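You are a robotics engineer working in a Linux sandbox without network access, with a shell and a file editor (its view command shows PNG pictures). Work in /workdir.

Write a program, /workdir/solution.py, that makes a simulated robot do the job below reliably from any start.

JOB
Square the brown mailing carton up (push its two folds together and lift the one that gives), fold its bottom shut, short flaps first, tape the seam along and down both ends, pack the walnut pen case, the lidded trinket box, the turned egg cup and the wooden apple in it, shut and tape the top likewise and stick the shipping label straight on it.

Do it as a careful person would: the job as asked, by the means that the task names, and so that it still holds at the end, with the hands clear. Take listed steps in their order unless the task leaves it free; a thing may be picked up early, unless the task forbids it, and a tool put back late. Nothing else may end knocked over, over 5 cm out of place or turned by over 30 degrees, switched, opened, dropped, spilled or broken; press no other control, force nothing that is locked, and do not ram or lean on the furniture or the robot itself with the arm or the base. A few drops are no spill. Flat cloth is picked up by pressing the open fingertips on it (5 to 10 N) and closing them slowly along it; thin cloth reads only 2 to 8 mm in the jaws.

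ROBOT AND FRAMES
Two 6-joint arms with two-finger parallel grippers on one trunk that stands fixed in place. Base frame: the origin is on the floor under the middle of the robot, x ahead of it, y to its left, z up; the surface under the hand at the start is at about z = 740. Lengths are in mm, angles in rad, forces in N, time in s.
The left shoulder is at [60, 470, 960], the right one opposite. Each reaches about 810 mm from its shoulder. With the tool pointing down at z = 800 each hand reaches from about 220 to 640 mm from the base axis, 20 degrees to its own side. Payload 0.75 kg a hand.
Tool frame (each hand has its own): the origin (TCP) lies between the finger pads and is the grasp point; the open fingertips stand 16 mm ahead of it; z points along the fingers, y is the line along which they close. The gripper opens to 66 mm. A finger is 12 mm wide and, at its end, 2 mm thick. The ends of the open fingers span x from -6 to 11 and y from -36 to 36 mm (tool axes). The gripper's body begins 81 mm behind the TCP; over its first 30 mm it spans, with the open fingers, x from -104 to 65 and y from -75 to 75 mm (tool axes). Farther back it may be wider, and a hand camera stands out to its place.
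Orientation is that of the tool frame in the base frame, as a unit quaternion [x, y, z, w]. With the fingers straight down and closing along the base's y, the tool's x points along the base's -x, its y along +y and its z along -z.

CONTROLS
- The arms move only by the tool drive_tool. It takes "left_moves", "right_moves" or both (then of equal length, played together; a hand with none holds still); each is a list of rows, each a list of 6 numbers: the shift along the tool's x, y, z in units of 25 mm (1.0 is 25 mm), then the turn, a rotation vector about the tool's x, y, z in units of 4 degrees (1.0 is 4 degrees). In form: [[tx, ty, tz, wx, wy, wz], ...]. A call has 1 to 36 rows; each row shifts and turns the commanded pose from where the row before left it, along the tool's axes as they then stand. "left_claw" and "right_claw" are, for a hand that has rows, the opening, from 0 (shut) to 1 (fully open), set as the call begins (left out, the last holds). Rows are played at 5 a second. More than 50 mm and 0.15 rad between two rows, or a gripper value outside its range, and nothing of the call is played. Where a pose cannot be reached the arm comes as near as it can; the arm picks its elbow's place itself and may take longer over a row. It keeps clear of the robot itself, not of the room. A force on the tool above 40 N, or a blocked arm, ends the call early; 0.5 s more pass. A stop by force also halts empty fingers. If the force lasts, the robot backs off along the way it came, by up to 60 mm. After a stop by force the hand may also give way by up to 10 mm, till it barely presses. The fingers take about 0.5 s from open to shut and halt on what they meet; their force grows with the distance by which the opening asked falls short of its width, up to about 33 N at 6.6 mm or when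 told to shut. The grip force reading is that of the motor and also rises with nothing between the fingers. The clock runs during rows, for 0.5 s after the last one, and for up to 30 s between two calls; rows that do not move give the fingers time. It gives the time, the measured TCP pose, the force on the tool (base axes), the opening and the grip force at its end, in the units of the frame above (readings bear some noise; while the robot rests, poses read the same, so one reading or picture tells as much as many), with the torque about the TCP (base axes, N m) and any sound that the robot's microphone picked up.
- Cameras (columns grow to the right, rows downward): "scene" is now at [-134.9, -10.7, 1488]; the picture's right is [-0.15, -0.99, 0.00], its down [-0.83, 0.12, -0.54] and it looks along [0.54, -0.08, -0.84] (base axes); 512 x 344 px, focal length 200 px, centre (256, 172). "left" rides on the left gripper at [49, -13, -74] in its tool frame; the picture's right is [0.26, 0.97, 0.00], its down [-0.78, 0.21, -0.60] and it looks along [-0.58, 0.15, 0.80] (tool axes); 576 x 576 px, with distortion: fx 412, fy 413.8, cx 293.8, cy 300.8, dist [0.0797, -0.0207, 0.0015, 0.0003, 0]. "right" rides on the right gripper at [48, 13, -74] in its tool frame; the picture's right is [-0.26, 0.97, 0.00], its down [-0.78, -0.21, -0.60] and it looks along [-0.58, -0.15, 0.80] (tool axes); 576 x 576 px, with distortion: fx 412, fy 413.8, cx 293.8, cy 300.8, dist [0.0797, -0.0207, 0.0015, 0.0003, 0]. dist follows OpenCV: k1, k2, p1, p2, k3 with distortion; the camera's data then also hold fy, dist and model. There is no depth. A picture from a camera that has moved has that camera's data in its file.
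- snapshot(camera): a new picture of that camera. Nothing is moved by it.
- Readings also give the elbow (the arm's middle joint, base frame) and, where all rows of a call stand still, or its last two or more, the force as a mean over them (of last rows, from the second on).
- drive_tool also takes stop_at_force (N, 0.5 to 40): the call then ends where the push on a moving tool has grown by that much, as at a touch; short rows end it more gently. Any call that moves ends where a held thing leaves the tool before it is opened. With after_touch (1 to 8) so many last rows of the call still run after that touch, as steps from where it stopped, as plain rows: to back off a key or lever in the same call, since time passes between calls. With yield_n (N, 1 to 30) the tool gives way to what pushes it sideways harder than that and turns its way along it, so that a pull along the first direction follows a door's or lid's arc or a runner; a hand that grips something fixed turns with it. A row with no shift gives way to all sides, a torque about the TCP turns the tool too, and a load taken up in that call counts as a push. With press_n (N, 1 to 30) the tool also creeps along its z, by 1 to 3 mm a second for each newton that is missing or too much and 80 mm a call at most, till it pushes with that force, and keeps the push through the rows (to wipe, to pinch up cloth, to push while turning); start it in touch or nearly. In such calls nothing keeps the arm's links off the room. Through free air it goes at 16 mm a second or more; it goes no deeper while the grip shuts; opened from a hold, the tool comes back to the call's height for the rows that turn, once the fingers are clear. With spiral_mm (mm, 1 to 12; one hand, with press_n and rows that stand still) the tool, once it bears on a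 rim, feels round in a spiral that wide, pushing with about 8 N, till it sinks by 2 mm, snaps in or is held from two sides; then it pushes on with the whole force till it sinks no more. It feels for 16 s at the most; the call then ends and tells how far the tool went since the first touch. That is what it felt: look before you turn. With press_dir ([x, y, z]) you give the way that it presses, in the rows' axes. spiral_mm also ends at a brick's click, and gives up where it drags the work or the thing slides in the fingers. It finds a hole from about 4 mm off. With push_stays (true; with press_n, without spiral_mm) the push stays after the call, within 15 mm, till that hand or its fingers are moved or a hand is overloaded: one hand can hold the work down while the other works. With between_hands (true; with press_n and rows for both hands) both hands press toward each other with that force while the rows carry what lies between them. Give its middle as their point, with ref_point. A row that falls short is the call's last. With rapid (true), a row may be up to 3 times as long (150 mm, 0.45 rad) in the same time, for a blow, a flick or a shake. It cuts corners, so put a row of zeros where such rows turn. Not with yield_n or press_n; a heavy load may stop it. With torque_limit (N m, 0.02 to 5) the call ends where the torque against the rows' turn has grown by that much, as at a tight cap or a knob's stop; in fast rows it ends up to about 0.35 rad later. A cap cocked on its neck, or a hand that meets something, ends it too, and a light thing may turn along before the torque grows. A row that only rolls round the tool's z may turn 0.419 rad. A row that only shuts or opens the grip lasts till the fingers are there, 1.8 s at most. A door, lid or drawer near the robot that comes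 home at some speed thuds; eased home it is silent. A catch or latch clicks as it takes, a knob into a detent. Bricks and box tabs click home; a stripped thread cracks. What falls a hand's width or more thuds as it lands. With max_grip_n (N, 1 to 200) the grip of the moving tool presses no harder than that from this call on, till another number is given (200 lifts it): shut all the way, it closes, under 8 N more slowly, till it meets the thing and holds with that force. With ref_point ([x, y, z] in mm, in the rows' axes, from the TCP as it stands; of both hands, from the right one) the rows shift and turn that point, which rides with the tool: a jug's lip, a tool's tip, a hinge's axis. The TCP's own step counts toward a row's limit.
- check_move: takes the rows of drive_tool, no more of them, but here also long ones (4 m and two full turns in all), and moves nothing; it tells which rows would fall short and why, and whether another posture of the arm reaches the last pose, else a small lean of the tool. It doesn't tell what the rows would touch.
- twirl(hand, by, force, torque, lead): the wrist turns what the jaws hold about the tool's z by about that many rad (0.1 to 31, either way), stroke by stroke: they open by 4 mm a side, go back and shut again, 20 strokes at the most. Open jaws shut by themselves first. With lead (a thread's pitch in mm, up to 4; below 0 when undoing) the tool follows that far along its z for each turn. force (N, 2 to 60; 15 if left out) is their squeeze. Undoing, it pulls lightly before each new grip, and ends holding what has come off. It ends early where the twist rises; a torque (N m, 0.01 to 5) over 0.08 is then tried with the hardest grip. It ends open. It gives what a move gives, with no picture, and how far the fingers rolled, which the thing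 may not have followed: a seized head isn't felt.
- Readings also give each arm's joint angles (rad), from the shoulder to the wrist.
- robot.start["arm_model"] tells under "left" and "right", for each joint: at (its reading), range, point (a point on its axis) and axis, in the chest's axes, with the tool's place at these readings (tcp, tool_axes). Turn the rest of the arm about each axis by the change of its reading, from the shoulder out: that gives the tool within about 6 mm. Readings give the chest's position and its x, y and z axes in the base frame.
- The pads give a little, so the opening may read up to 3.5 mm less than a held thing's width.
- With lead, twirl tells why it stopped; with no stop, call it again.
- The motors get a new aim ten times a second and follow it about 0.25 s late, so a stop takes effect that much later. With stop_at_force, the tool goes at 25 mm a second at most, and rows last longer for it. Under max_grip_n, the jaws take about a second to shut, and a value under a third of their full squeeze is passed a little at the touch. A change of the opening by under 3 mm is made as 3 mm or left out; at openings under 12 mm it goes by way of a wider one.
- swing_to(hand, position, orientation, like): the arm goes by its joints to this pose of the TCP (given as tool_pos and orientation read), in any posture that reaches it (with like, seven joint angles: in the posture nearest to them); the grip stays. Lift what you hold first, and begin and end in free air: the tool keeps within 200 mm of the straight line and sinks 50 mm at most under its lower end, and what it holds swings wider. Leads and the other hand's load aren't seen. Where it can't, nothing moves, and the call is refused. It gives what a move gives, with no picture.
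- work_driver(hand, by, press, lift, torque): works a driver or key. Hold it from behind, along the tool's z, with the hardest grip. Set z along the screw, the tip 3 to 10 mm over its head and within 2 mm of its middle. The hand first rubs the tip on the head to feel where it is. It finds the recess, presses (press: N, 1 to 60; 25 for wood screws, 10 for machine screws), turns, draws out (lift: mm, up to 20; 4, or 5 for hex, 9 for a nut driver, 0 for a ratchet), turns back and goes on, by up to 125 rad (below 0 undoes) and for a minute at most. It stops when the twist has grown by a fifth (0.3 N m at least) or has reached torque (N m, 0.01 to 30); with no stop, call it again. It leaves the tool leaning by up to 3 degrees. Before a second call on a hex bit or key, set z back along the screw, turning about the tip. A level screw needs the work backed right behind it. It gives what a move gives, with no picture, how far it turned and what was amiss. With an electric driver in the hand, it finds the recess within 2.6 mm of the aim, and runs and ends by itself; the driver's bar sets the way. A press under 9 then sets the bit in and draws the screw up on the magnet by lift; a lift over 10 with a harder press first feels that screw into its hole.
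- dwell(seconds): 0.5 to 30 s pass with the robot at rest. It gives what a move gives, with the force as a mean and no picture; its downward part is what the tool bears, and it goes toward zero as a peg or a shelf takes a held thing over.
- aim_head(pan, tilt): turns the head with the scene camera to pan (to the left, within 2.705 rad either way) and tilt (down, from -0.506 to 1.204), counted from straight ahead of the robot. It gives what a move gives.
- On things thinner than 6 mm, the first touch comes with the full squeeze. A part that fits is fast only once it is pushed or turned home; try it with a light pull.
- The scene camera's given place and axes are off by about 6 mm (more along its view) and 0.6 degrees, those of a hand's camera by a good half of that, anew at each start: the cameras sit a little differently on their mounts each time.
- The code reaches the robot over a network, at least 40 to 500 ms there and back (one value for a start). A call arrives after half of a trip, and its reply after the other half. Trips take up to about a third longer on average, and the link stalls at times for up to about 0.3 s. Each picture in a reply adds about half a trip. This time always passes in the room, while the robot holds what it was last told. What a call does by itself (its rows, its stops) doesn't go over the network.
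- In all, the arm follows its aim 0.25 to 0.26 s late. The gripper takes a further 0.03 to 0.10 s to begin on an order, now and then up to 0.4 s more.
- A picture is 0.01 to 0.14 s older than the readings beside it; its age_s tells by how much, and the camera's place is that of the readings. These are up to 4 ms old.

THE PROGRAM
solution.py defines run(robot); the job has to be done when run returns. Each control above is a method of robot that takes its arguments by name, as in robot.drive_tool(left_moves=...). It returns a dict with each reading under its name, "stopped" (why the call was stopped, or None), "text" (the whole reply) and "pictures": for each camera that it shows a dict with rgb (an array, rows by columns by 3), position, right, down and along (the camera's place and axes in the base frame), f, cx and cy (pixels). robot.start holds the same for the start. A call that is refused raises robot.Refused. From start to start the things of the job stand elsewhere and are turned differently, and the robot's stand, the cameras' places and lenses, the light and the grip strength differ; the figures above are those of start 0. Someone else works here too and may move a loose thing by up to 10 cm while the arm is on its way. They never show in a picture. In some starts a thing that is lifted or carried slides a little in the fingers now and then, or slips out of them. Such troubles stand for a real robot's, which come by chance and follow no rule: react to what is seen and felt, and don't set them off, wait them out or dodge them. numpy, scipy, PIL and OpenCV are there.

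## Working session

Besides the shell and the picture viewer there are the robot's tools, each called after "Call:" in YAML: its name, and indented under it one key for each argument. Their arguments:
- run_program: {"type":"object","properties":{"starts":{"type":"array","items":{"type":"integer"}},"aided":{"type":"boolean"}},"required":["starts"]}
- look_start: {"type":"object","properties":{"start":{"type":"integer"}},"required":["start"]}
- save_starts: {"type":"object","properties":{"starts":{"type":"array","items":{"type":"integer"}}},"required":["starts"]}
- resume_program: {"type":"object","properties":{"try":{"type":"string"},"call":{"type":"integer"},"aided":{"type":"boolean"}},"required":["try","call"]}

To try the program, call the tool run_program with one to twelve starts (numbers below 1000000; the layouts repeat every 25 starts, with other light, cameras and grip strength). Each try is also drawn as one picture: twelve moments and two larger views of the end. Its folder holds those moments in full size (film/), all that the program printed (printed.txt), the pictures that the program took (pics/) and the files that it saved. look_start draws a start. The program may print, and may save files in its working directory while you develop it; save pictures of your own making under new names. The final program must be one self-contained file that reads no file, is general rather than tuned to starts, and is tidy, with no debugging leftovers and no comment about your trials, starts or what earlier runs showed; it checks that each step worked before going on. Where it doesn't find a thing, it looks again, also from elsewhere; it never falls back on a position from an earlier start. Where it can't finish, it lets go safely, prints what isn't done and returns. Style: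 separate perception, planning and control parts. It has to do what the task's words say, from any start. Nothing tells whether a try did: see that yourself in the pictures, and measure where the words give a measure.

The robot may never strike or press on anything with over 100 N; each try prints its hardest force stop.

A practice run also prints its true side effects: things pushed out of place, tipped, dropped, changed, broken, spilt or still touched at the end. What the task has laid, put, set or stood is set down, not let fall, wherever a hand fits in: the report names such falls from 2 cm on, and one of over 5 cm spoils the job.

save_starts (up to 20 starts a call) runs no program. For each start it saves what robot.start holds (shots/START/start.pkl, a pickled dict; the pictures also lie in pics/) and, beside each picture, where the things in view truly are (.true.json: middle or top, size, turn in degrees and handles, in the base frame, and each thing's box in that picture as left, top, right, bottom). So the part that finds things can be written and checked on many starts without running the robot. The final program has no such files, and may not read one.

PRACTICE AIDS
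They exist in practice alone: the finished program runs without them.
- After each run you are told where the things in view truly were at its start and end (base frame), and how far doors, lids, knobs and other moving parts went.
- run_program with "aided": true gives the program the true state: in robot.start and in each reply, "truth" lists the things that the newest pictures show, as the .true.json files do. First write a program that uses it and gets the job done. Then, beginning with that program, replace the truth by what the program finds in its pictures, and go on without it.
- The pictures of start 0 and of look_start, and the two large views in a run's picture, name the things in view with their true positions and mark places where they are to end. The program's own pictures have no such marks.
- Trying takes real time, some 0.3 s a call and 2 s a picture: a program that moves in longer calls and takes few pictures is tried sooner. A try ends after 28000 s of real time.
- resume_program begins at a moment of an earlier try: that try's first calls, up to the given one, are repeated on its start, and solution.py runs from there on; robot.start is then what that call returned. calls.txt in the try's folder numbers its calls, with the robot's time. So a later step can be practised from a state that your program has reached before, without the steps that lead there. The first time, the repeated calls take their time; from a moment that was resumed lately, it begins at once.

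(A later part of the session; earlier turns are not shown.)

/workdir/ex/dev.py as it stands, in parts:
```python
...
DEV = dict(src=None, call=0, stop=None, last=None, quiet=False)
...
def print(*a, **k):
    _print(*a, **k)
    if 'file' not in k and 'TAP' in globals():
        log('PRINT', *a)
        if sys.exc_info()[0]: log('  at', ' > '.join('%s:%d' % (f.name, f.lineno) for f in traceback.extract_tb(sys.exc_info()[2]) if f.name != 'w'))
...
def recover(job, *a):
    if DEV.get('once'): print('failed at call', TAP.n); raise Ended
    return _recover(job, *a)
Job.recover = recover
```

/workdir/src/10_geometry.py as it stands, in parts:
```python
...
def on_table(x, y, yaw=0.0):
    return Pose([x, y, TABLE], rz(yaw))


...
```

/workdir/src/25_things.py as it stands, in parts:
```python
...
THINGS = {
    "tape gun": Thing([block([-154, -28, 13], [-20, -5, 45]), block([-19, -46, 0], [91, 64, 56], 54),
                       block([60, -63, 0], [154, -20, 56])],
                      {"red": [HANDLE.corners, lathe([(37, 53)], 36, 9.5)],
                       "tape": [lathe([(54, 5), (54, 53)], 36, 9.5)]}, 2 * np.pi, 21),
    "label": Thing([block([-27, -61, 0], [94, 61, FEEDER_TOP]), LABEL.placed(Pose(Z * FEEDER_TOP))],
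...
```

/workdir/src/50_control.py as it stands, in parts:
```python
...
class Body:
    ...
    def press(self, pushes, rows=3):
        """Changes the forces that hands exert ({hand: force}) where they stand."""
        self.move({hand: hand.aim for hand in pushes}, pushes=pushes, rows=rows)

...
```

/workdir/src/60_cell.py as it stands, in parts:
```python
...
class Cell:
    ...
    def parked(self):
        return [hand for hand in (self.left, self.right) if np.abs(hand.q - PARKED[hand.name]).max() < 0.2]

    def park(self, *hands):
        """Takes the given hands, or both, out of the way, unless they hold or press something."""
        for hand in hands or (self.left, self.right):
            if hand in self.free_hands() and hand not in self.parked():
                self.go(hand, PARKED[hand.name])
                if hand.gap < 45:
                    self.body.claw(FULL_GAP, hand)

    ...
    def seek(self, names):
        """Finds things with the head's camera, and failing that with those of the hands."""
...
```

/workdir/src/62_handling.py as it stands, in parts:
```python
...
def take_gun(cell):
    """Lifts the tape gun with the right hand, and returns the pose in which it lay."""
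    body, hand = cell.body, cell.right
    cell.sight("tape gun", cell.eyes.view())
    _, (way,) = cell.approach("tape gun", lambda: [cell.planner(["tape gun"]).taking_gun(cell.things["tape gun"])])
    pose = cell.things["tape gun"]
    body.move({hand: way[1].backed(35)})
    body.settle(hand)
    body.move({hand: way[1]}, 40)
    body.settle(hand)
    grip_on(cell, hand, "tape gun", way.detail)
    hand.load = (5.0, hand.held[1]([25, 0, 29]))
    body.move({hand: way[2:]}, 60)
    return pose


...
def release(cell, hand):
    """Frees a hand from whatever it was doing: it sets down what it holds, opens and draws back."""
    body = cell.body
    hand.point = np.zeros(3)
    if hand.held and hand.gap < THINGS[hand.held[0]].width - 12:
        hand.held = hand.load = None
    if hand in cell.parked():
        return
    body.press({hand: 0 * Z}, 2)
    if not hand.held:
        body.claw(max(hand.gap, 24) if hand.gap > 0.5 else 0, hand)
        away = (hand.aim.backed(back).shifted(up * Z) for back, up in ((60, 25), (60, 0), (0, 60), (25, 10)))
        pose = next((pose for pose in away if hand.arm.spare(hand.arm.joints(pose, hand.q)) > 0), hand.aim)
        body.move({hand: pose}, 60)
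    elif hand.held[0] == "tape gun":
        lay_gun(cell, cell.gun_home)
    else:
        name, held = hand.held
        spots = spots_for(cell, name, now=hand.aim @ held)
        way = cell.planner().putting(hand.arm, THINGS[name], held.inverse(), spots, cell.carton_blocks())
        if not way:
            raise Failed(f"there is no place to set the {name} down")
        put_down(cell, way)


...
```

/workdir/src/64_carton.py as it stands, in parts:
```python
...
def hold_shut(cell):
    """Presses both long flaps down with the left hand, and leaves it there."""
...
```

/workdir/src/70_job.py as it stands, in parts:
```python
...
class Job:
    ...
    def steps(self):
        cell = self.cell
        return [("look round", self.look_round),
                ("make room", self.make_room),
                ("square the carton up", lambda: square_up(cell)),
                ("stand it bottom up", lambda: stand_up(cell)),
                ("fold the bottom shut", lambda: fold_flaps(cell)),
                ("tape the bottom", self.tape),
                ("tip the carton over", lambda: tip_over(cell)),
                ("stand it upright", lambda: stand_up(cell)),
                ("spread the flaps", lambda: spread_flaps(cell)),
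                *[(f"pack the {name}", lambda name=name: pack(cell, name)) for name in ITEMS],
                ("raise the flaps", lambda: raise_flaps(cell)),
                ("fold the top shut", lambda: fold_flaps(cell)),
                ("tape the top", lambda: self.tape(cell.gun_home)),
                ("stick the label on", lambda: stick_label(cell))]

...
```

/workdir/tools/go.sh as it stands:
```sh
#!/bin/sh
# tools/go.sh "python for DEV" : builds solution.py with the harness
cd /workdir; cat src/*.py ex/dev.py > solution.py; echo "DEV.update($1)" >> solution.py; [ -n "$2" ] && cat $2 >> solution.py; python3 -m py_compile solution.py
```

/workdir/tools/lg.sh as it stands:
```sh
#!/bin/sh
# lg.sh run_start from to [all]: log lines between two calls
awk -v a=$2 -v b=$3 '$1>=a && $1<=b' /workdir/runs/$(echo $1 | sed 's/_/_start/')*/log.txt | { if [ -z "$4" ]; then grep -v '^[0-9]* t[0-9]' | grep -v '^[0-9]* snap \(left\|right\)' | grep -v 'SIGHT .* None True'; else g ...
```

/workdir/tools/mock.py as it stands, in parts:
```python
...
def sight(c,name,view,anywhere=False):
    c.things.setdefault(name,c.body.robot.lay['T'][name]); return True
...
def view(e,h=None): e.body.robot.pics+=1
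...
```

View /workdir/runs/060_start4/film.png

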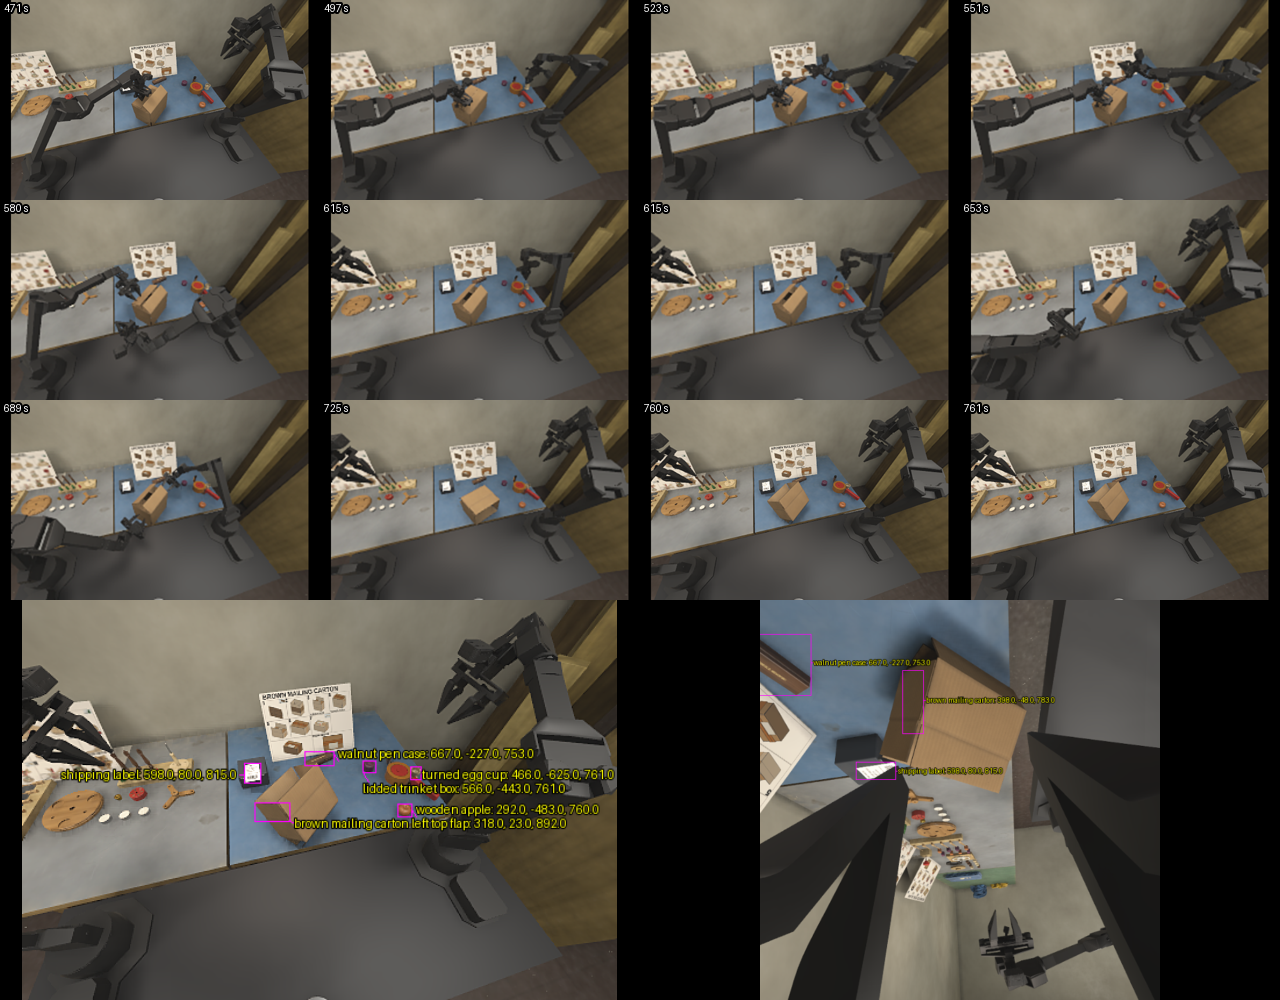

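```bash
cd /workdir; cat runs/060_start4/log.txt | cut -c1-200; tools/lg.sh 059_4 405 420; cat runs/060_start4/calls.txt | tail -5
```

```text
415 STEP 8 spread the flaps t758
416 snap scene ltf=0
417 snap left ltf=0
418 snap right ltf=0
418 TRACK FAILED spread_flaps:2389<attempt:2672
418 PRINT Trouble with the step 'spread the flaps': the carton isn't as it should be.
418   at attempt:2672 > <lambda>:2623 > spread_flaps:2389 > track:2024
418 PRINT failed at call 418
418 PRINT ended at call 418
413 snap scene 
415 TRACK stand_up:2331<attempt:2642 [363.3 -75.1 792.2] yaw -48.0 lean 90.0 [0. 0. 0. 0.] err [ 0.4 -0.6 0.2] spread 0.0 yaw 0.3 0.2s
415 STEP 8 spread the flaps t758
416 snap scene 
418 TRACK spread_flaps:2360<attempt:2642 [363.4 -75.1 792.2] yaw -48.0 lean 90.0 [0. 0. 0. 0.] err [ 0.5 -0.6 0.2] spread 0.0 yaw 0.3 0.2s
418 WAY spread the flaps room 30 cost 0 left
418 WAY spread the flaps room 29 cost 0 right
414 759.3 s snapshot
415 759.7 s snapshot
416 760.2 s snapshot
417 760.6 s snapshot
418 761.1 s snapshot
```

```bash
cd /workdir; for r in 053 059 060; do echo $r; sed -n '255,275p' runs/${r}_start4/calls.txt | cut -c1-90 | tr '\n' ';'; echo; done; ls runs/060_start4 runs/060_start4/film; tools/lg.sh 059_4 262 285 '' | cut -c1-170 | head -40
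```

```text
053
255 463.0 s drive_tool;256 464.1 s drive_tool;257 465.3 s drive_tool;258 466.5 s drive_tool;259 467.7 s drive_tool;260 468.8 s drive_tool;261 469.8 s drive_tool;262 472.4 s drive_tool;263 472.6 s snapshot;264 473.0 s snapshot;265 476.2 s drive_tool;266 477.6 s drive_tool;267 479.3 s drive_tool;268 480.5 s drive_tool;269 481.9 s drive_tool;270 483.0 s drive_tool;271 484.2 s drive_tool;272 485.4 s drive_tool;273 486.3 s drive_tool;274 487.3 s drive_tool;275 487.6 s snapshot;
059
255 463.0 s drive_tool;256 464.1 s drive_tool;257 465.3 s drive_tool;258 466.5 s drive_tool;259 467.7 s drive_tool;260 468.8 s drive_tool;261 469.8 s drive_tool;262 473.5 s drive_tool;263 473.8 s snapshot;264 474.2 s snapshot;265 477.5 s drive_tool;266 478.9 s drive_tool;267 480.1 s drive_tool;268 481.2 s drive_tool;269 482.9 s drive_tool;270 484.1 s drive_tool;271 485.2 s drive_tool;272 486.4 s drive_tool;273 487.4 s drive_tool;274 488.4 s drive_tool;275 488.6 s snapshot;
060
255 463.0 s drive_tool;256 464.1 s drive_tool;257 465.3 s drive_tool;258 466.5 s drive_tool;259 467.7 s drive_tool;260 468.8 s drive_tool;261 469.8 s drive_tool;262 473.5 s drive_tool;263 473.8 s snapshot;264 474.2 s snapshot;265 477.5 s drive_tool;266 478.9 s drive_tool;267 480.1 s drive_tool;268 481.2 s drive_tool;269 482.9 s drive_tool;270 484.1 s drive_tool;271 485.2 s drive_tool;272 486.4 s drive_tool;273 487.4 s drive_tool;274 488.4 s drive_tool;275 488.6 s snapshot;
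runs/060_start4:
calls.txt
ck_08_0415.pkl
film
film.png
log.txt
parent.json
pics
printed.txt
rec.pkl
solution.py

runs/060_start4/film:
00_471s.png
01_497s.png
02_523s.png
03_551s.png
04_580s.png
05_615s.png
06_615s.png
07_653s.png
08_689s.png
09_725s.png
10_760s.png
11_761s.png
262 STEP 5 tape the bottom t472
263 snap scene bbf=47 bw=90 fbf=49 ftf=1 lbf=87 ltf=0 lw=90 rbf=87 rtf=-0 rw=90
264 TRACK hold_shut:2435<tape:2624 [351.8 -80.6 861.8] yaw -45.7 lean 90.5 [50. 88. 48. 88.] err [1.4 0.3 0.8] spread 0.4 yaw -0.4 0.2s
264 WAY hold the flaps down room 60 cost 0 left
275 snap scene bbf=90 bw=90 fbf=90 ftf=1 lbf=90 ltf=0 lw=90 rbf=90 rtf=-0 rw=90
275 WAY take the tape gun room 29 cost 0 right
279 SIGHT tape gun right True [ 445.9 -523.8] 11 err [-1.5 0.4] 0.5 age 0 0.0s
279 WAY take the tape gun room 30 cost 0 right
```

```bash
cd /workdir; python3 - <<'E'
import cv2,numpy as np
ims=[cv2.imread(f'runs/060_start4/film/{n}.png') for n in ('00_471s','01_497s','02_523s','03_551s','04_580s','05_615s')]
print(ims[0].shape)
h,w=ims[0].shape[:2]
c=[cv2.resize(i[int(h*.2):int(h*.65),int(w*.38):int(w*.85)],(420,270),interpolation=cv2.INTER_CUBIC) for i in ims]
cv2.imwrite('tmp/m.png',np.vstack([np.hstack(c[:3]),np.hstack(c[3:])]))
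E
tools/lg.sh 059_4 276 296 '' | cut -c1-150 | head -40
```

```text
(400, 640, 3)
279 SIGHT tape gun right True [ 445.9 -523.8] 11 err [-1.5 0.4] 0.5 age 0 0.0s
279 WAY take the tape gun room 30 cost 0 right
287 WAY tape the seam room 41 cost 6 right
293 snap scene bbf=90 bw=90 fbf=90 ftf=1 lbf=90 ltf=0 lw=90 rbf=90
293 TRACK run_tape:2455<tape:2626 [352.3 -81.5 861.8] yaw -45.1 lean 90.0 [90. 90. 90. 90.] err [ 2.2 -1. 0.8] spread 0.8 yaw 0.2 0.1s
294 snap scene bbf=90 bw=90 fbf=90 ftf=1 lbf=90 ltf=0 lw=90 rbf=90
295 HELD (([1.4, 0. , 1.2]), ([ 0., -1., -0.])) 0.8s
295 WAY tape the seam room 41 cost 6 right
```

View /workdir/tmp/m.png

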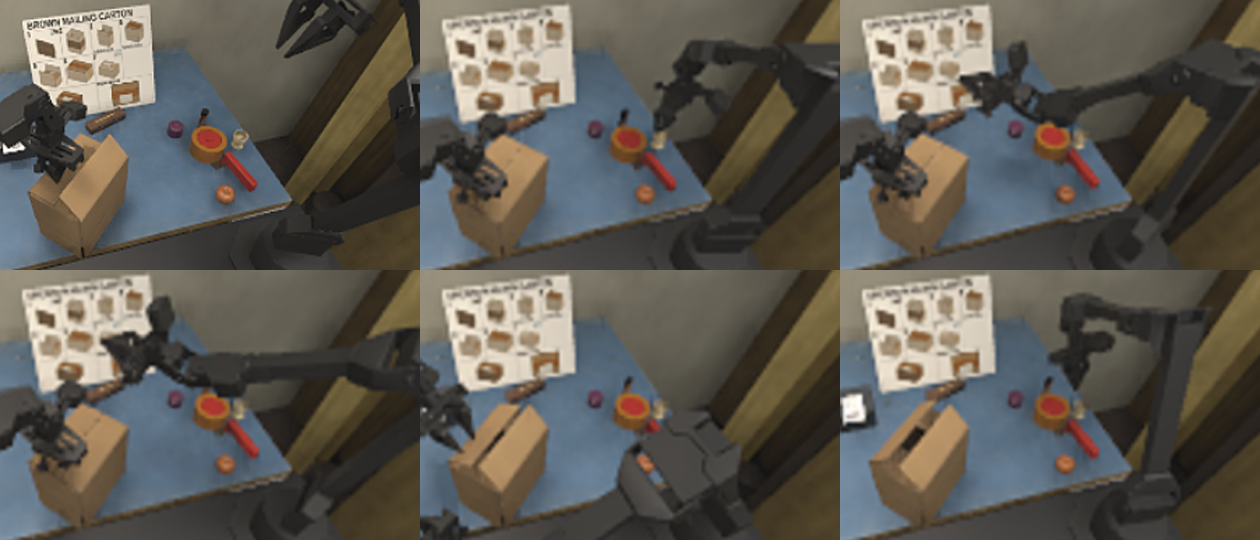

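```bash
cd /workdir
python3 - <<'E'
import sys; sys.path.append('tools'); from ed import sub
sub('62','''    if hand.held and hand.gap < THINGS[hand.held[0]].width - 12:
        hand.held = hand.load = None
    if hand in cell.parked():
        return
    body.press({hand: 0 * Z}, 2)
''','''    if hand in cell.parked():
        return
    body.press({hand: 0 * Z}, 2)
    if hand.held and hand.gap < THINGS[hand.held[0]].width - 12:
        name, held = hand.held
        cell.things[name] = on_table(*(hand.pose @ held).p[:2], (hand.pose @ held).yaw)
        hand.held = hand.load = None
''')
sub('70','''        cell = self.cell
        hold_shut(cell)
''','''        cell = self.cell
        cell.park(cell.right)
        cell.seek(["tape gun"])
        hold_shut(cell)
''')
sub('62','''    cell.sight("tape gun", cell.eyes.view())
''','')
sub('ex/dev.py',"""    if DEV.get('once'): print('failed at call', TAP.n); raise Ended
""","""    DEV['tries'] = DEV.get('tries', 0) - 1
    print('failed at call', TAP.n)
    if DEV['tries'] < 0: raise Ended
""")
E
tools/go.sh "tries=1"; python3 tools/mock.py 4 | tail -1
```

```text
  OK calls 593 pics 121 t 1120 cpu 12
```

Call:
run_program:
  starts: [0,2,5,6,7,8,10,11]
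  aided: true

```text
start 0: the program ran to its end; ended at 424 s after 247 calls; force stops 0; side effects: none; picture: runs/061_start0/film.png
truly, at the start (base frame, mm): walnut pen case middle [636.0, -228.0, 753.0], turned 27.0 degrees; brown mailing carton inside top [409.0, -170.0, 813.0], turned -115.0 degrees; lidded trinket box middle [300.0, 0.0, 761.0], turned -50.0 degrees; turned egg cup middle [515.0, -1.0, 761.0], turned 166.0 degrees; wooden apple middle [427.0, 49.0, 760.0], turned -76.0 degrees; shipping label middle [596.0, 50.0, 815.0], turned -96.0 degrees; brown mailing carton left bottom flap middle [389.0, -123.0, 748.0], turned to 0.0 degrees (shut 90.0, open 0.0); brown mailing carton front bottom flap middle [371.0, -153.0, 742.0], turned to 0.0 degrees (shut 90.0, open 0.0); brown mailing carton back bottom flap middle [312.0, -280.0, 751.0], turned to 0.0 degrees (shut 90.0, open 0.0); brown mailing carton back wall middle [390.0, -316.0, 751.0], turned to 178.0 degrees (shut 90.0, open 0.0); brown mailing carton left wall middle [464.0, -157.0, 748.0], turned to 2.0 degrees (shut 90.0, open 0.0); label feeder middle [629.0, 46.0, 777.0], turned -96.0 degrees; brown mailing carton back top flap middle [468.0, -353.0, 751.0], turned to 0.0 degrees (shut 90.0, open 0.0); brown mailing carton front top flap middle [527.0, -226.0, 742.0], turned to 0.0 degrees (shut 90.0, open 0.0); brown mailing carton left top flap middle [539.0, -192.0, 748.0], turned to 0.0 degrees (shut 90.0, open 0.0)
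truly, at the end (base frame, mm): brown mailing carton middle [389.0, -213.0, 742.0], turned -118.0 degrees; walnut pen case middle [397.0, -662.0, 753.0], turned -30.0 degrees; brown mailing carton inside top [349.0, -193.0, 813.0], turned -118.0 degrees; lidded trinket box middle [575.0, -422.0, 761.0], turned 9.0 degrees; turned egg cup middle [533.0, -662.0, 761.0], turned -29.0 degrees; wooden apple middle [295.0, -540.0, 760.0], turned 89.0 degrees; shipping label middle [596.0, 50.0, 815.0], turned -96.0 degrees; brown mailing carton back wall middle [323.0, -337.0, 751.0], turned to 178.0 degrees (shut 90.0, open 0.0); brown mailing carton back bottom flap middle [247.0, -297.0, 751.0], turned to 0.0 degrees (shut 90.0, open 0.0); brown mailing carton front bottom flap middle [312.0, -173.0, 742.0], turned to 0.0 degrees (shut 90.0, open 0.0); brown mailing carton left wall middle [405.0, -182.0, 748.0], turned to 2.0 degrees (shut 90.0, open 0.0); brown mailing carton left bottom flap middle [332.0, -144.0, 748.0], turned to 0.0 degrees (shut 90.0, open 0.0); brown mailing carton back top flap middle [400.0, -378.0, 751.0], turned to 0.0 degrees (shut 90.0, open 0.0); brown mailing carton front top flap middle [465.0, -254.0, 742.0], turned to 0.0 degrees (shut 90.0, open 0.0); brown mailing carton left top flap middle [478.0, -221.0, 748.0], turned to 0.0 degrees (shut 90.0, open 0.0); red tape gun middle [526.0, -545.0, 769.0], turned 10.0 degrees
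truly, parts that move: brown mailing carton left bottom flap turns from 90 (shut) to 0 (open) degrees: 0 at the start, 0 to 0 on the way, 0 at the end; brown mailing carton front bottom flap turns from 90 (shut) to 0 (open) degrees: 0 at the start, 0 to 0 on the way, 0 at the end; brown mailing carton back bottom flap turns from 90 (shut) to 0 (open) degrees: 0 at the start, 0 to 0 on the way, 0 at the end; brown mailing carton back wall turns from 90 (shut) to 0 (open) degrees: 178 at the start, 178 to 178 on the way, 178 at the end; brown mailing carton left wall turns from 90 (shut) to 0 (open) degrees: 2 at the start, 2 to 2 on the way, 2 at the end; brown mailing carton back top flap turns from 90 (shut) to 0 (open) degrees: 0 at the start, 0 to 0 on the way, 0 at the end; brown mailing carton front top flap turns from 90 (shut) to 0 (open) degrees: 0 at the start, 0 to 0 on the way, 0 at the end; brown mailing carton left top flap turns from 90 (shut) to 0 (open) degrees: 0 at the start, 0 to 0 on the way, 0 at the end
Trouble with the step 'make room': the table doesn't come clear.
failed at call 188
Trouble with the step 'make room': the table doesn't come clear.
failed at call 247
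ended at call 247

start 2: the program ran to its end; ended at 344 s after 206 calls; force stops 0; side effects: none; picture: runs/061_start2/film.png
truly, at the start (base frame, mm): brown mailing carton middle [427.0, -62.0, 742.0], turned -106.0 degrees; walnut pen case middle [642.0, -150.0, 753.0], turned -83.0 degrees; brown mailing carton inside top [384.0, -50.0, 813.0], turned -106.0 degrees; lidded trinket box middle [454.0, 193.0, 761.0], turned 31.0 degrees; turned egg cup middle [445.0, 114.0, 761.0], turned 172.0 degrees; wooden apple middle [282.0, 46.0, 760.0], turned -121.0 degrees; shipping label middle [599.0, 88.0, 815.0], turned -76.0 degrees; brown mailing carton back bottom flap middle [305.0, -172.0, 751.0], turned to 0.0 degrees (shut 90.0, open 0.0); brown mailing carton back wall middle [388.0, -197.0, 751.0], turned to 178.0 degrees (shut 90.0, open 0.0); brown mailing carton front bottom flap middle [344.0, -38.0, 742.0], turned to 0.0 degrees (shut 90.0, open 0.0); brown mailing carton left bottom flap middle [358.0, -6.0, 748.0], turned to 0.0 degrees (shut 90.0, open 0.0); brown mailing carton left wall middle [437.0, -29.0, 748.0], turned to 2.0 degrees (shut 90.0, open 0.0); brown mailing carton back top flap middle [471.0, -221.0, 751.0], turned to 0.0 degrees (shut 90.0, open 0.0); brown mailing carton front top flap middle [510.0, -87.0, 742.0], turned to 0.0 degrees (shut 90.0, open 0.0); brown mailing carton left top flap middle [516.0, -52.0, 748.0], turned to 0.0 degrees (shut 90.0, open 0.0); label feeder middle [631.0, 96.0, 777.0], turned -76.0 degrees
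truly, at the end (base frame, mm): brown mailing carton middle [407.0, -189.0, 742.0], turned -114.0 degrees; walnut pen case middle [642.0, -150.0, 753.0], turned -83.0 degrees; brown mailing carton inside top [366.0, -171.0, 813.0], turned -114.0 degrees; lidded trinket box middle [454.0, 193.0, 761.0], turned 31.0 degrees; turned egg cup middle [460.0, -620.0, 761.0], turned 127.0 degrees; wooden apple middle [578.0, -442.0, 760.0], turned -106.0 degrees; shipping label middle [599.0, 88.0, 815.0], turned -76.0 degrees; brown mailing carton back wall middle [349.0, -317.0, 751.0], turned to 178.0 degrees (shut 90.0, open 0.0); brown mailing carton left wall middle [421.0, -157.0, 748.0], turned to 2.0 degrees (shut 90.0, open 0.0); brown mailing carton back top flap middle [428.0, -353.0, 751.0], turned to 0.0 degrees (shut 90.0, open 0.0); brown mailing carton front top flap middle [485.0, -225.0, 742.0], turned to 0.0 degrees (shut 90.0, open 0.0); brown mailing carton back bottom flap middle [270.0, -282.0, 751.0], turned to 0.0 degrees (shut 90.0, open 0.0); brown mailing carton front bottom flap middle [328.0, -154.0, 742.0], turned to 0.0 degrees (shut 90.0, open 0.0); brown mailing carton left top flap middle [496.0, -191.0, 748.0], turned to 0.0 degrees (shut 90.0, open 0.0); brown mailing carton left bottom flap middle [346.0, -124.0, 748.0], turned to 0.0 degrees (shut 90.0, open 0.0); red tape gun middle [435.0, -519.0, 769.0], turned 0.0 degrees
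truly, parts that move: brown mailing carton back bottom flap turns from 90 (shut) to 0 (open) degrees: 0 at the start, 0 to 0 on the way, 0 at the end; brown mailing carton back wall turns from 90 (shut) to 0 (open) degrees: 178 at the start, 178 to 178 on the way, 178 at the end; brown mailing carton front bottom flap turns from 90 (shut) to 0 (open) degrees: 0 at the start, 0 to 0 on the way, 0 at the end; brown mailing carton left bottom flap turns from 90 (shut) to 0 (open) degrees: 0 at the start, 0 to 0 on the way, 0 at the end; brown mailing carton left wall turns from 90 (shut) to 0 (open) degrees: 2 at the start, 2 to 2 on the way, 2 at the end; brown mailing carton back top flap turns from 90 (shut) to 0 (open) degrees: 0 at the start, 0 to 0 on the way, 0 at the end; brown mailing carton front top flap turns from 90 (shut) to 0 (open) degrees: 0 at the start, 0 to 0 on the way, 0 at the end; brown mailing carton left top flap turns from 90 (shut) to 0 (open) degrees: 0 at the start, 0 to 0 on the way, 0 at the end
Trouble with the step 'make room': the table doesn't come clear.
failed at call 147
Trouble with the step 'make room': the table doesn't come clear.
failed at call 206
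ended at call 206

start 5: the program ran to its end; ended at 349 s after 213 calls; force stops 0; side effects: wood apple was dropped, not set down; wooden apple was let fall 5 cm into its place; picture: runs/061_start5/film.png
truly, at the start (base frame, mm): brown mailing carton middle [401.0, -196.0, 742.0], turned -92.0 degrees; walnut pen case middle [604.0, -166.0, 753.0], turned 149.0 degrees; brown mailing carton inside top [356.0, -195.0, 813.0], turned -92.0 degrees; lidded trinket box middle [313.0, 18.0, 761.0], turned -132.0 degrees; turned egg cup middle [569.0, 111.0, 761.0], turned -31.0 degrees; wooden apple middle [409.0, 2.0, 760.0], turned -87.0 degrees; shipping label middle [560.0, 2.0, 815.0], turned -90.0 degrees; brown mailing carton back wall middle [396.0, -336.0, 751.0], turned to 178.0 degrees (shut 90.0, open 0.0); brown mailing carton back top flap middle [483.0, -338.0, 751.0], turned to 0.0 degrees (shut 90.0, open 0.0); brown mailing carton back bottom flap middle [310.0, -333.0, 751.0], turned to 0.0 degrees (shut 90.0, open 0.0); brown mailing carton left bottom flap middle [319.0, -158.0, 748.0], turned to 0.0 degrees (shut 90.0, open 0.0); brown mailing carton left wall middle [402.0, -161.0, 748.0], turned to 2.0 degrees (shut 90.0, open 0.0); brown mailing carton front top flap middle [487.0, -198.0, 742.0], turned to 0.0 degrees (shut 90.0, open 0.0); label feeder middle [593.0, 3.0, 777.0], turned -90.0 degrees; red tape gun middle [382.0, -587.0, 769.0], turned 12.0 degrees; brown mailing carton front bottom flap middle [314.0, -193.0, 742.0], turned to 0.0 degrees (shut 90.0, open 0.0)
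truly, at the end (base frame, mm): brown mailing carton middle [401.0, -196.0, 742.0], turned -92.0 degrees; walnut pen case middle [604.0, -166.0, 753.0], turned 149.0 degrees; brown mailing carton inside top [356.0, -195.0, 813.0], turned -92.0 degrees; lidded trinket box middle [562.0, -458.0, 761.0], turned -117.0 degrees; turned egg cup middle [569.0, 111.0, 761.0], turned -31.0 degrees; wooden apple middle [246.0, -518.0, 760.0], turned -85.0 degrees; shipping label middle [560.0, 2.0, 815.0], turned -90.0 degrees; brown mailing carton back wall middle [396.0, -336.0, 751.0], turned to 178.0 degrees (shut 90.0, open 0.0); brown mailing carton front bottom flap middle [314.0, -193.0, 742.0], turned to 0.0 degrees (shut 90.0, open 0.0); brown mailing carton left wall middle [402.0, -161.0, 748.0], turned to 2.0 degrees (shut 90.0, open 0.0); brown mailing carton back bottom flap middle [310.0, -333.0, 751.0], turned to 0.0 degrees (shut 90.0, open 0.0); brown mailing carton left bottom flap middle [319.0, -158.0, 748.0], turned to 0.0 degrees (shut 90.0, open 0.0); brown mailing carton front top flap middle [487.0, -198.0, 742.0], turned to 0.0 degrees (shut 90.0, open 0.0); brown mailing carton back top flap middle [483.0, -338.0, 751.0], turned to 0.0 degrees (shut 90.0, open 0.0); brown mailing carton left top flap middle [484.0, -163.0, 748.0], turned to 0.0 degrees (shut 90.0, open 0.0); red tape gun middle [382.0, -587.0, 769.0], turned 12.0 degrees
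truly, parts that move: brown mailing carton back wall turns from 90 (shut) to 0 (open) degrees: 178 at the start, 178 to 178 on the way, 178 at the end; brown mailing carton back top flap turns from 90 (shut) to 0 (open) degrees: 0 at the start, 0 to 0 on the way, 0 at the end; brown mailing carton back bottom flap turns from 90 (shut) to 0 (open) degrees: 0 at the start, 0 to 0 on the way, 0 at the end; brown mailing carton left bottom flap turns from 90 (shut) to 0 (open) degrees: 0 at the start, 0 to 0 on the way, 0 at the end; brown mailing carton left wall turns from 90 (shut) to 0 (open) degrees: 2 at the start, 2 to 2 on the way, 2 at the end; brown mailing carton front top flap turns from 90 (shut) to 0 (open) degrees: 0 at the start, 0 to 0 on the way, 0 at the end; brown mailing carton front bottom flap turns from 90 (shut) to 0 (open) degrees: 0 at the start, 0 to 0 on the way, 0 at the end; brown mailing carton left top flap turns from 90 (shut) to 0 (open) degrees: 0 at the start, 0 to 0 on the way, 0 at the end
Trouble with the step 'make room': the table doesn't come clear.
failed at call 150
Trouble with the step 'make room': the table doesn't come clear.
failed at call 213
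ended at call 213

start 6: the program ran to its end; ended at 330 s after 183 calls; force stops 0; side effects: none; picture: runs/061_start6/film.png
truly, at the start (base frame, mm): brown mailing carton middle [405.0, -150.0, 742.0], turned -90.0 degrees; walnut pen case middle [634.0, -157.0, 753.0], turned -132.0 degrees; brown mailing carton inside top [360.0, -150.0, 813.0], turned -90.0 degrees; lidded trinket box middle [290.0, 33.0, 761.0], turned 28.0 degrees; turned egg cup middle [325.0, 128.0, 761.0], turned 39.0 degrees; wooden apple middle [458.0, 154.0, 760.0], turned 101.0 degrees; shipping label middle [598.0, 80.0, 815.0], turned -90.0 degrees; brown mailing carton back top flap middle [491.0, -290.0, 751.0], turned to 0.0 degrees (shut 90.0, open 0.0); brown mailing carton back wall middle [405.0, -290.0, 751.0], turned to 178.0 degrees (shut 90.0, open 0.0); brown mailing carton back bottom flap middle [319.0, -290.0, 751.0], turned to 0.0 degrees (shut 90.0, open 0.0); brown mailing carton front top flap middle [491.0, -150.0, 742.0], turned to 0.0 degrees (shut 90.0, open 0.0); brown mailing carton left top flap middle [487.0, -115.0, 748.0], turned to 0.0 degrees (shut 90.0, open 0.0); brown mailing carton left wall middle [405.0, -115.0, 748.0], turned to 2.0 degrees (shut 90.0, open 0.0); brown mailing carton front bottom flap middle [319.0, -150.0, 742.0], turned to 0.0 degrees (shut 90.0, open 0.0); brown mailing carton left bottom flap middle [323.0, -115.0, 748.0], turned to 0.0 degrees (shut 90.0, open 0.0); red tape gun middle [434.0, -526.0, 769.0], turned 10.0 degrees
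truly, at the end (base frame, mm): brown mailing carton middle [309.0, -120.0, 861.0], turned -48.0 degrees; walnut pen case middle [634.0, -157.0, 753.0], turned -132.0 degrees; brown mailing carton inside top [363.0, -72.0, 906.0], turned -48.0 degrees; lidded trinket box middle [282.0, -438.0, 761.0], turned 13.0 degrees; turned egg cup middle [319.0, -499.0, 761.0], turned -96.0 degrees; wooden apple middle [458.0, 154.0, 760.0], turned 101.0 degrees; shipping label middle [598.0, 80.0, 815.0], turned -90.0 degrees; brown mailing carton left bottom flap middle [294.0, 5.0, 944.0], turned to -0.1 degrees (shut 90.0, open 0.0); brown mailing carton right bottom flap middle [436.0, -155.0, 944.0], turned to -0.0 degrees (shut 90.0, open 0.0); brown mailing carton front bottom flap middle [309.0, -120.0, 948.0], turned to 0.5 degrees (shut 90.0, open 0.0); red tape gun middle [434.0, -526.0, 769.0], turned 10.0 degrees; brown mailing carton back bottom flap middle [421.0, -30.0, 948.0], turned to 0.3 degrees (shut 90.0, open 0.0)
truly, parts that move: brown mailing carton back top flap turns from 90 (shut) to 0 (open) degrees: 0 at the start, 0 to 0.7 on the way, 0.7 at the end; brown mailing carton back wall turns from 90 (shut) to 0 (open) degrees: 178 at the start, 45 to 178 on the way, 92.9 at the end; brown mailing carton back bottom flap turns from 90 (shut) to 0 (open) degrees: 0 at the start, 0 to 0.3 on the way, 0.3 at the end; brown mailing carton front top flap turns from 90 (shut) to 0 (open) degrees: 0 at the start, 0 to 0.7 on the way, 0.7 at the end; brown mailing carton left top flap turns from 90 (shut) to 0 (open) degrees: 0 at the start, 0 to 0 on the way, 0 at the end; brown mailing carton left wall turns from 90 (shut) to 0 (open) degrees: 2 at the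 start, 2 to 135 on the way, 87.1 at the end; brown mailing carton front bottom flap turns from 90 (shut) to 0 (open) degrees: 0 at the start, 0 to 0.5 on the way, 0.5 at the end; brown mailing carton left bottom flap turns from 90 (shut) to 0 (open) degrees: 0 at the start, -0.1 to 0 on the way, -0.1 at the end
Trouble with the step 'make room': the fingers missed the trinket box.
failed at call 62
Trouble with the step 'fold the bottom shut': there is no room or reach to fold the near short flap.
failed at call 183
ended at call 183

start 7: the program ran to its end; ended at 156 s after 113 calls; force stops 0; side effects: none; picture: runs/061_start7/film.png
truly, at the start (base frame, mm): brown mailing carton middle [392.0, -262.0, 742.0], turned -94.0 degrees; walnut pen case middle [596.0, -255.0, 753.0], turned -87.0 degrees; brown mailing carton inside top [348.0, -258.0, 813.0], turned -94.0 degrees; lidded trinket box middle [382.0, 24.0, 761.0], turned 18.0 degrees; turned egg cup middle [281.0, -94.0, 761.0], turned 19.0 degrees; wooden apple middle [401.0, -84.0, 760.0], turned -66.0 degrees; shipping label middle [554.0, -49.0, 815.0], turned -83.0 degrees; brown mailing carton back wall middle [383.0, -401.0, 751.0], turned to 178.0 degrees (shut 90.0, open 0.0); brown mailing carton back bottom flap middle [297.0, -395.0, 751.0], turned to 0.0 degrees (shut 90.0, open 0.0); brown mailing carton left wall middle [395.0, -227.0, 748.0], turned to 2.0 degrees (shut 90.0, open 0.0); brown mailing carton front bottom flap middle [306.0, -256.0, 742.0], turned to 0.0 degrees (shut 90.0, open 0.0); brown mailing carton left bottom flap middle [313.0, -221.0, 748.0], turned to 0.0 degrees (shut 90.0, open 0.0); brown mailing carton back top flap middle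 [469.0, -407.0, 751.0], turned to 0.0 degrees (shut 90.0, open 0.0); brown mailing carton front top flap middle [479.0, -267.0, 742.0], turned to 0.0 degrees (shut 90.0, open 0.0); brown mailing carton left top flap middle [477.0, -232.0, 748.0], turned to 0.0 degrees (shut 90.0, open 0.0); label feeder middle [587.0, -45.0, 777.0], turned -83.0 degrees
truly, at the end (base frame, mm): brown mailing carton middle [392.0, -262.0, 742.0], turned -94.0 degrees; walnut pen case middle [596.0, -255.0, 753.0], turned -87.0 degrees; brown mailing carton inside top [348.0, -258.0, 813.0], turned -94.0 degrees; lidded trinket box middle [382.0, 24.0, 761.0], turned 18.0 degrees; turned egg cup middle [281.0, -94.0, 761.0], turned 19.0 degrees; wooden apple middle [401.0, -84.0, 760.0], turned -66.0 degrees; shipping label middle [554.0, -49.0, 815.0], turned -83.0 degrees; brown mailing carton left bottom flap middle [313.0, -221.0, 748.0], turned to 0.0 degrees (shut 90.0, open 0.0); brown mailing carton front bottom flap middle [306.0, -256.0, 742.0], turned to 0.0 degrees (shut 90.0, open 0.0); brown mailing carton left wall middle [395.0, -227.0, 748.0], turned to 2.0 degrees (shut 90.0, open 0.0); label feeder middle [587.0, -45.0, 777.0], turned -83.0 degrees; brown mailing carton left top flap middle [477.0, -232.0, 748.0], turned to 0.0 degrees (shut 90.0, open 0.0)
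truly, parts that move: brown mailing carton back wall turns from 90 (shut) to 0 (open) degrees: 178 at the start, 178 to 178 on the way, 178 at the end; brown mailing carton back bottom flap turns from 90 (shut) to 0 (open) degrees: 0 at the start, 0 to 0 on the way, 0 at the end; brown mailing carton left wall turns from 90 (shut) to 0 (open) degrees: 2 at the start, 2 to 2 on the way, 2 at the end; brown mailing carton front bottom flap turns from 90 (shut) to 0 (open) degrees: 0 at the start, 0 to 0 on the way, 0 at the end; brown mailing carton left bottom flap turns from 90 (shut) to 0 (open) degrees: 0 at the start, 0 to 0 on the way, 0 at the end; brown mailing carton back top flap turns from 90 (shut) to 0 (open) degrees: 0 at the start, 0 to 0 on the way, 0 at the end; brown mailing carton front top flap turns from 90 (shut) to 0 (open) degrees: 0 at the start, 0 to 0 on the way, 0 at the end; brown mailing carton left top flap turns from 90 (shut) to 0 (open) degrees: 0 at the start, 0 to 0 on the way, 0 at the end
Trouble with the step 'make room': the trinket box isn't where it seems to be.
failed at call 91
Trouble with the step 'make room': the fingers missed the trinket box.
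failed at call 113
ended at call 113

start 8: the program ran to its end; ended at 819 s after 445 calls; force stops 0; side effects: order carton back bottom is still touched; order carton front bottom is still touched; tape gun is still touched; picture: runs/061_start8/film.png
truly, at the start (base frame, mm): brown mailing carton middle [381.0, -166.0, 742.0], turned -73.0 degrees; walnut pen case middle [608.0, -129.0, 753.0], turned -177.0 degrees; brown mailing carton inside top [338.0, -179.0, 813.0], turned -73.0 degrees; lidded trinket box middle [348.0, 94.0, 761.0], turned 77.0 degrees; turned egg cup middle [297.0, 12.0, 761.0], turned -122.0 degrees; wooden apple middle [465.0, 20.0, 760.0], turned 117.0 degrees; shipping label middle [610.0, 31.0, 815.0], turned -84.0 degrees; brown mailing carton back bottom flap middle [338.0, -325.0, 751.0], turned to 0.0 degrees (shut 90.0, open 0.0); brown mailing carton front bottom flap middle [298.0, -191.0, 742.0], turned to 0.0 degrees (shut 90.0, open 0.0); brown mailing carton back wall middle [421.0, -300.0, 751.0], turned to 178.0 degrees (shut 90.0, open 0.0); brown mailing carton left bottom flap middle [292.0, -156.0, 748.0], turned to 0.0 degrees (shut 90.0, open 0.0); brown mailing carton left wall middle [371.0, -132.0, 748.0], turned to 2.0 degrees (shut 90.0, open 0.0); brown mailing carton left top flap middle [450.0, -109.0, 748.0], turned to 0.0 degrees (shut 90.0, open 0.0); brown mailing carton back top flap middle [504.0, -275.0, 751.0], turned to 0.0 degrees (shut 90.0, open 0.0); brown mailing carton front top flap middle [464.0, -141.0, 742.0], turned to 0.0 degrees (shut 90.0, open 0.0); label feeder middle [643.0, 34.0, 777.0], turned -84.0 degrees
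truly, at the end (base frame, mm): brown mailing carton middle [298.0, -151.0, 861.0], turned -41.0 degrees; brown mailing carton inside top [346.0, -97.0, 906.0], turned -41.0 degrees; lidded trinket box middle [293.0, -462.0, 761.0], turned -104.0 degrees; turned egg cup middle [310.0, -600.0, 761.0], turned -63.0 degrees; wooden apple middle [471.0, -602.0, 760.0], turned -3.0 degrees; shipping label middle [610.0, 31.0, 815.0], turned -84.0 degrees; brown mailing carton left bottom flap middle [292.0, -50.0, 908.0], turned to 89.7 degrees (shut 90.0, open 0.0); brown mailing carton left wall middle [266.0, -26.0, 861.0], turned to 89.8 degrees (shut 90.0, open 0.0); red tape gun middle [572.0, -253.0, 934.0], turned 88.0 degrees; brown mailing carton front bottom flap middle [322.0, -124.0, 912.0], turned to 90.0 degrees (shut 90.0, open 0.0); brown mailing carton back bottom flap middle [370.0, -70.0, 912.0], turned to 89.9 degrees (shut 90.0, open 0.0); brown mailing carton back wall middle [393.0, -43.0, 861.0], turned to 90.2 degrees (shut 90.0, open 0.0); brown mailing carton right bottom flap middle [399.0, -144.0, 908.0], turned to 89.7 degrees (shut 90.0, open 0.0); brown mailing carton left top flap middle [266.0, -26.0, 779.0], turned to -0.0 degrees (shut 90.0, open 0.0); brown mailing carton front top flap middle [298.0, -150.0, 775.0], turned to 0.6 degrees (shut 90.0, open 0.0); brown mailing carton right wall middle [426.0, -167.0, 861.0], turned to 89.8 degrees (shut 90.0, open 0.0)
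truly, parts that move: brown mailing carton back bottom flap turns from 90 (shut) to 0 (open) degrees: 0 at the start, -0.4 to 90.3 on the way, 89.9 at the end; brown mailing carton front bottom flap turns from 90 (shut) to 0 (open) degrees: 0 at the start, -0.6 to 90.3 on the way, 90 at the end; brown mailing carton back wall turns from 90 (shut) to 0 (open) degrees: 178 at the start, 45 to 178 on the way, 90.2 at the end; brown mailing carton left bottom flap turns from 90 (shut) to 0 (open) degrees: 0 at the start, 0 to 96.1 on the way, 89.7 at the end; brown mailing carton left wall turns from 90 (shut) to 0 (open) degrees: 2 at the start, 2 to 135 on the way, 89.8 at the end; brown mailing carton left top flap turns from 90 (shut) to 0 (open) degrees: 0 at the start, 0 to 0 on the way, -0 at the end; brown mailing carton back top flap turns from 90 (shut) to 0 (open) degrees: 0 at the start, -1 to 3.7 on the way, 0.8 at the end; brown mailing carton front top flap turns from 90 (shut) to 0 (open) degrees: 0 at the start, 0 to 9.9 on the way, 0.6 at the end
Trouble with the step 'tape the bottom': the tape doesn't catch.
failed at call 352
Trouble with the step 'tape the bottom': the tape doesn't catch.
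failed at call 445
ended at call 445

start 10: the program ran to its end; ended at 275 s after 148 calls; force stops 0; side effects: none; picture: runs/061_start10/film.png
truly, at the start (base frame, mm): walnut pen case middle [657.0, -160.0, 753.0], turned -100.0 degrees; brown mailing carton inside top [329.0, -156.0, 813.0], turned -80.0 degrees; lidded trinket box middle [325.0, 135.0, 761.0], turned -115.0 degrees; turned egg cup middle [635.0, 125.0, 761.0], turned -127.0 degrees; wooden apple middle [493.0, 60.0, 760.0], turned 128.0 degrees; shipping label middle [589.0, 12.0, 815.0], turned -98.0 degrees; brown mailing carton back wall middle [397.0, -287.0, 751.0], turned to 178.0 degrees (shut 90.0, open 0.0); brown mailing carton back top flap middle [482.0, -272.0, 751.0], turned to 0.0 degrees (shut 90.0, open 0.0); brown mailing carton back bottom flap middle [312.0, -301.0, 751.0], turned to 0.0 degrees (shut 90.0, open 0.0); brown mailing carton left wall middle [368.0, -114.0, 748.0], turned to 2.0 degrees (shut 90.0, open 0.0); brown mailing carton front top flap middle [459.0, -134.0, 742.0], turned to 0.0 degrees (shut 90.0, open 0.0); brown mailing carton left top flap middle [449.0, -100.0, 748.0], turned to 0.0 degrees (shut 90.0, open 0.0); brown mailing carton front bottom flap middle [288.0, -163.0, 742.0], turned to 0.0 degrees (shut 90.0, open 0.0); brown mailing carton left bottom flap middle [286.0, -128.0, 748.0], turned to 0.0 degrees (shut 90.0, open 0.0); red tape gun middle [454.0, -483.0, 769.0], turned 19.0 degrees; vane hub middle [650.0, 565.0, 753.0], turned -90.0 degrees
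truly, at the end (base frame, mm): brown mailing carton middle [365.0, -64.0, 742.0], turned -79.0 degrees; walnut pen case middle [657.0, -160.0, 753.0], turned -100.0 degrees; brown mailing carton inside top [322.0, -72.0, 813.0], turned -79.0 degrees; lidded trinket box middle [324.0, -456.0, 761.0], turned -100.0 degrees; turned egg cup middle [635.0, 125.0, 761.0], turned -127.0 degrees; wooden apple middle [507.0, -574.0, 760.0], turned 128.0 degrees; shipping label middle [589.0, 12.0, 815.0], turned -98.0 degrees; red tape gun middle [454.0, -483.0, 769.0], turned 19.0 degrees
truly, parts that move: brown mailing carton back wall turns from 90 (shut) to 0 (open) degrees: 178 at the start, 101.3 to 178 on the way, 148.4 at the end; brown mailing carton back top flap turns from 90 (shut) to 0 (open) degrees: 0 at the start, 0 to 0 on the way, 0 at the end; brown mailing carton back bottom flap turns from 90 (shut) to 0 (open) degrees: 0 at the start, 0 to 0 on the way, 0 at the end; brown mailing carton left wall turns from 90 (shut) to 0 (open) degrees: 2 at the start, 2 to 78.7 on the way, 31.6 at the end; brown mailing carton front top flap turns from 90 (shut) to 0 (open) degrees: 0 at the start, 0 to 0.6 on the way, 0.6 at the end; brown mailing carton left top flap turns from 90 (shut) to 0 (open) degrees: 0 at the start, 0 to 0 on the way, 0 at the end; brown mailing carton front bottom flap turns from 90 (shut) to 0 (open) degrees: 0 at the start, 0 to 0.4 on the way, 0.3 at the end; brown mailing carton left bottom flap turns from 90 (shut) to 0 (open) degrees: 0 at the start, 0 to 0 on the way, 0 at the end
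Trouble with the step 'square the carton up': the carton isn't as it should be.
failed at call 145
Trouble with the step 'square the carton up': the carton isn't as it should be.
failed at call 148
ended at call 148

start 11: the program ran to its end; ended at 427 s after 230 calls; force stops 0; side effects: none; picture: runs/061_start11/film.png
truly, at the start (base frame, mm): walnut pen case middle [630.0, -247.0, 753.0], turned -169.0 degrees; brown mailing carton inside top [368.0, -306.0, 813.0], turned -71.0 degrees; lidded trinket box middle [427.0, -101.0, 761.0], turned -133.0 degrees; turned egg cup middle [299.0, -24.0, 761.0], turned 43.0 degrees; wooden apple middle [432.0, 25.0, 760.0], turned -91.0 degrees; shipping label middle [574.0, -9.0, 815.0], turned -86.0 degrees; brown mailing carton back bottom flap middle [375.0, -452.0, 751.0], turned to 0.0 degrees (shut 90.0, open 0.0); brown mailing carton back wall middle [457.0, -423.0, 751.0], turned to 178.0 degrees (shut 90.0, open 0.0); brown mailing carton front bottom flap middle [329.0, -320.0, 742.0], turned to 0.0 degrees (shut 90.0, open 0.0); brown mailing carton left bottom flap middle [321.0, -286.0, 748.0], turned to 0.0 degrees (shut 90.0, open 0.0); brown mailing carton back top flap middle [538.0, -395.0, 751.0], turned to 0.0 degrees (shut 90.0, open 0.0); brown mailing carton left wall middle [398.0, -258.0, 748.0], turned to 2.0 degrees (shut 90.0, open 0.0); brown mailing carton front top flap middle [492.0, -263.0, 742.0], turned to 0.0 degrees (shut 90.0, open 0.0); brown mailing carton left top flap middle [476.0, -231.0, 748.0], turned to 0.0 degrees (shut 90.0, open 0.0); vane hub middle [650.0, 465.0, 753.0], turned -90.0 degrees; red tape gun middle [482.0, -658.0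, 769.0], turned 11.0 degrees
truly, at the end (base frame, mm): brown mailing carton middle [407.0, -222.0, 742.0], turned -69.0 degrees; walnut pen case middle [624.0, -559.0, 753.0], turned 170.0 degrees; brown mailing carton inside top [366.0, -238.0, 813.0], turned -69.0 degrees; lidded trinket box middle [283.0, -459.0, 761.0], turned -118.0 degrees; turned egg cup middle [341.0, -598.0, 761.0], turned 44.0 degrees; wooden apple middle [305.0, -538.0, 760.0], turned 149.0 degrees; shipping label middle [574.0, -9.0, 815.0], turned -86.0 degrees; brown mailing carton right wall middle [470.0, -386.0, 744.0], turned to 2.0 degrees (shut 90.0, open 0.0); brown mailing carton left wall middle [395.0, -189.0, 748.0], turned to 2.0 degrees (shut 90.0, open 0.0); brown mailing carton left bottom flap middle [318.0, -219.0, 748.0], turned to -0.4 degrees (shut 90.0, open 0.0); brown mailing carton right bottom flap middle [393.0, -415.0, 744.0], turned to 0.1 degrees (shut 90.0, open 0.0); brown mailing carton back wall middle [457.0, -353.0, 751.0], turned to 178.0 degrees (shut 90.0, open 0.0); brown mailing carton right top flap middle [547.0, -356.0, 744.0], turned to -0.0 degrees (shut 90.0, open 0.0); brown mailing carton front bottom flap middle [327.0, -253.0, 742.0], turned to 0.8 degrees (shut 90.0, open 0.0); brown mailing carton back bottom flap middle [377.0, -384.0, 750.0], turned to 0.1 degrees (shut 90.0, open 0.0); brown mailing carton left top flap middle [472.0, -160.0, 748.0], turned to 0.0 degrees (shut 90.0, open 0.0)
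truly, parts that move: brown mailing carton back bottom flap turns from 90 (shut) to 0 (open) degrees: 0 at the start, 0 to 0.1 on the way, 0.1 at the end; brown mailing carton back wall turns from 90 (shut) to 0 (open) degrees: 178 at the start, 178 to 178 on the way, 178 at the end; brown mailing carton front bottom flap turns from 90 (shut) to 0 (open) degrees: 0 at the start, 0 to 0.8 on the way, 0.8 at the end; brown mailing carton left bottom flap turns from 90 (shut) to 0 (open) degrees: 0 at the start, -0.4 to 0 on the way, -0.4 at the end; brown mailing carton back top flap turns from 90 (shut) to 0 (open) degrees: 0 at the start, 0 to 0 on the way, 0 at the end; brown mailing carton left wall turns from 90 (shut) to 0 (open) degrees: 2 at the start, 2 to 2 on the way, 2 at the end; brown mailing carton front top flap turns from 90 (shut) to 0 (open) degrees: 0 at the start, 0 to 0 on the way, 0 at the end; brown mailing carton left top flap turns from 90 (shut) to 0 (open) degrees: 0 at the start, 0 to 0 on the way, 0 at the end
Trouble with the step 'square the carton up': the move was stopped (stopped in row 5 (right hand): the arm was blocked; the commanded pose is now the measured one).
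failed at call 175
Trouble with the step 'square the carton up': the move was stopped (stopped in row 5 (right hand): the arm was blocked; the commanded pose is now the measured one).
failed at call 230
ended at call 230
```

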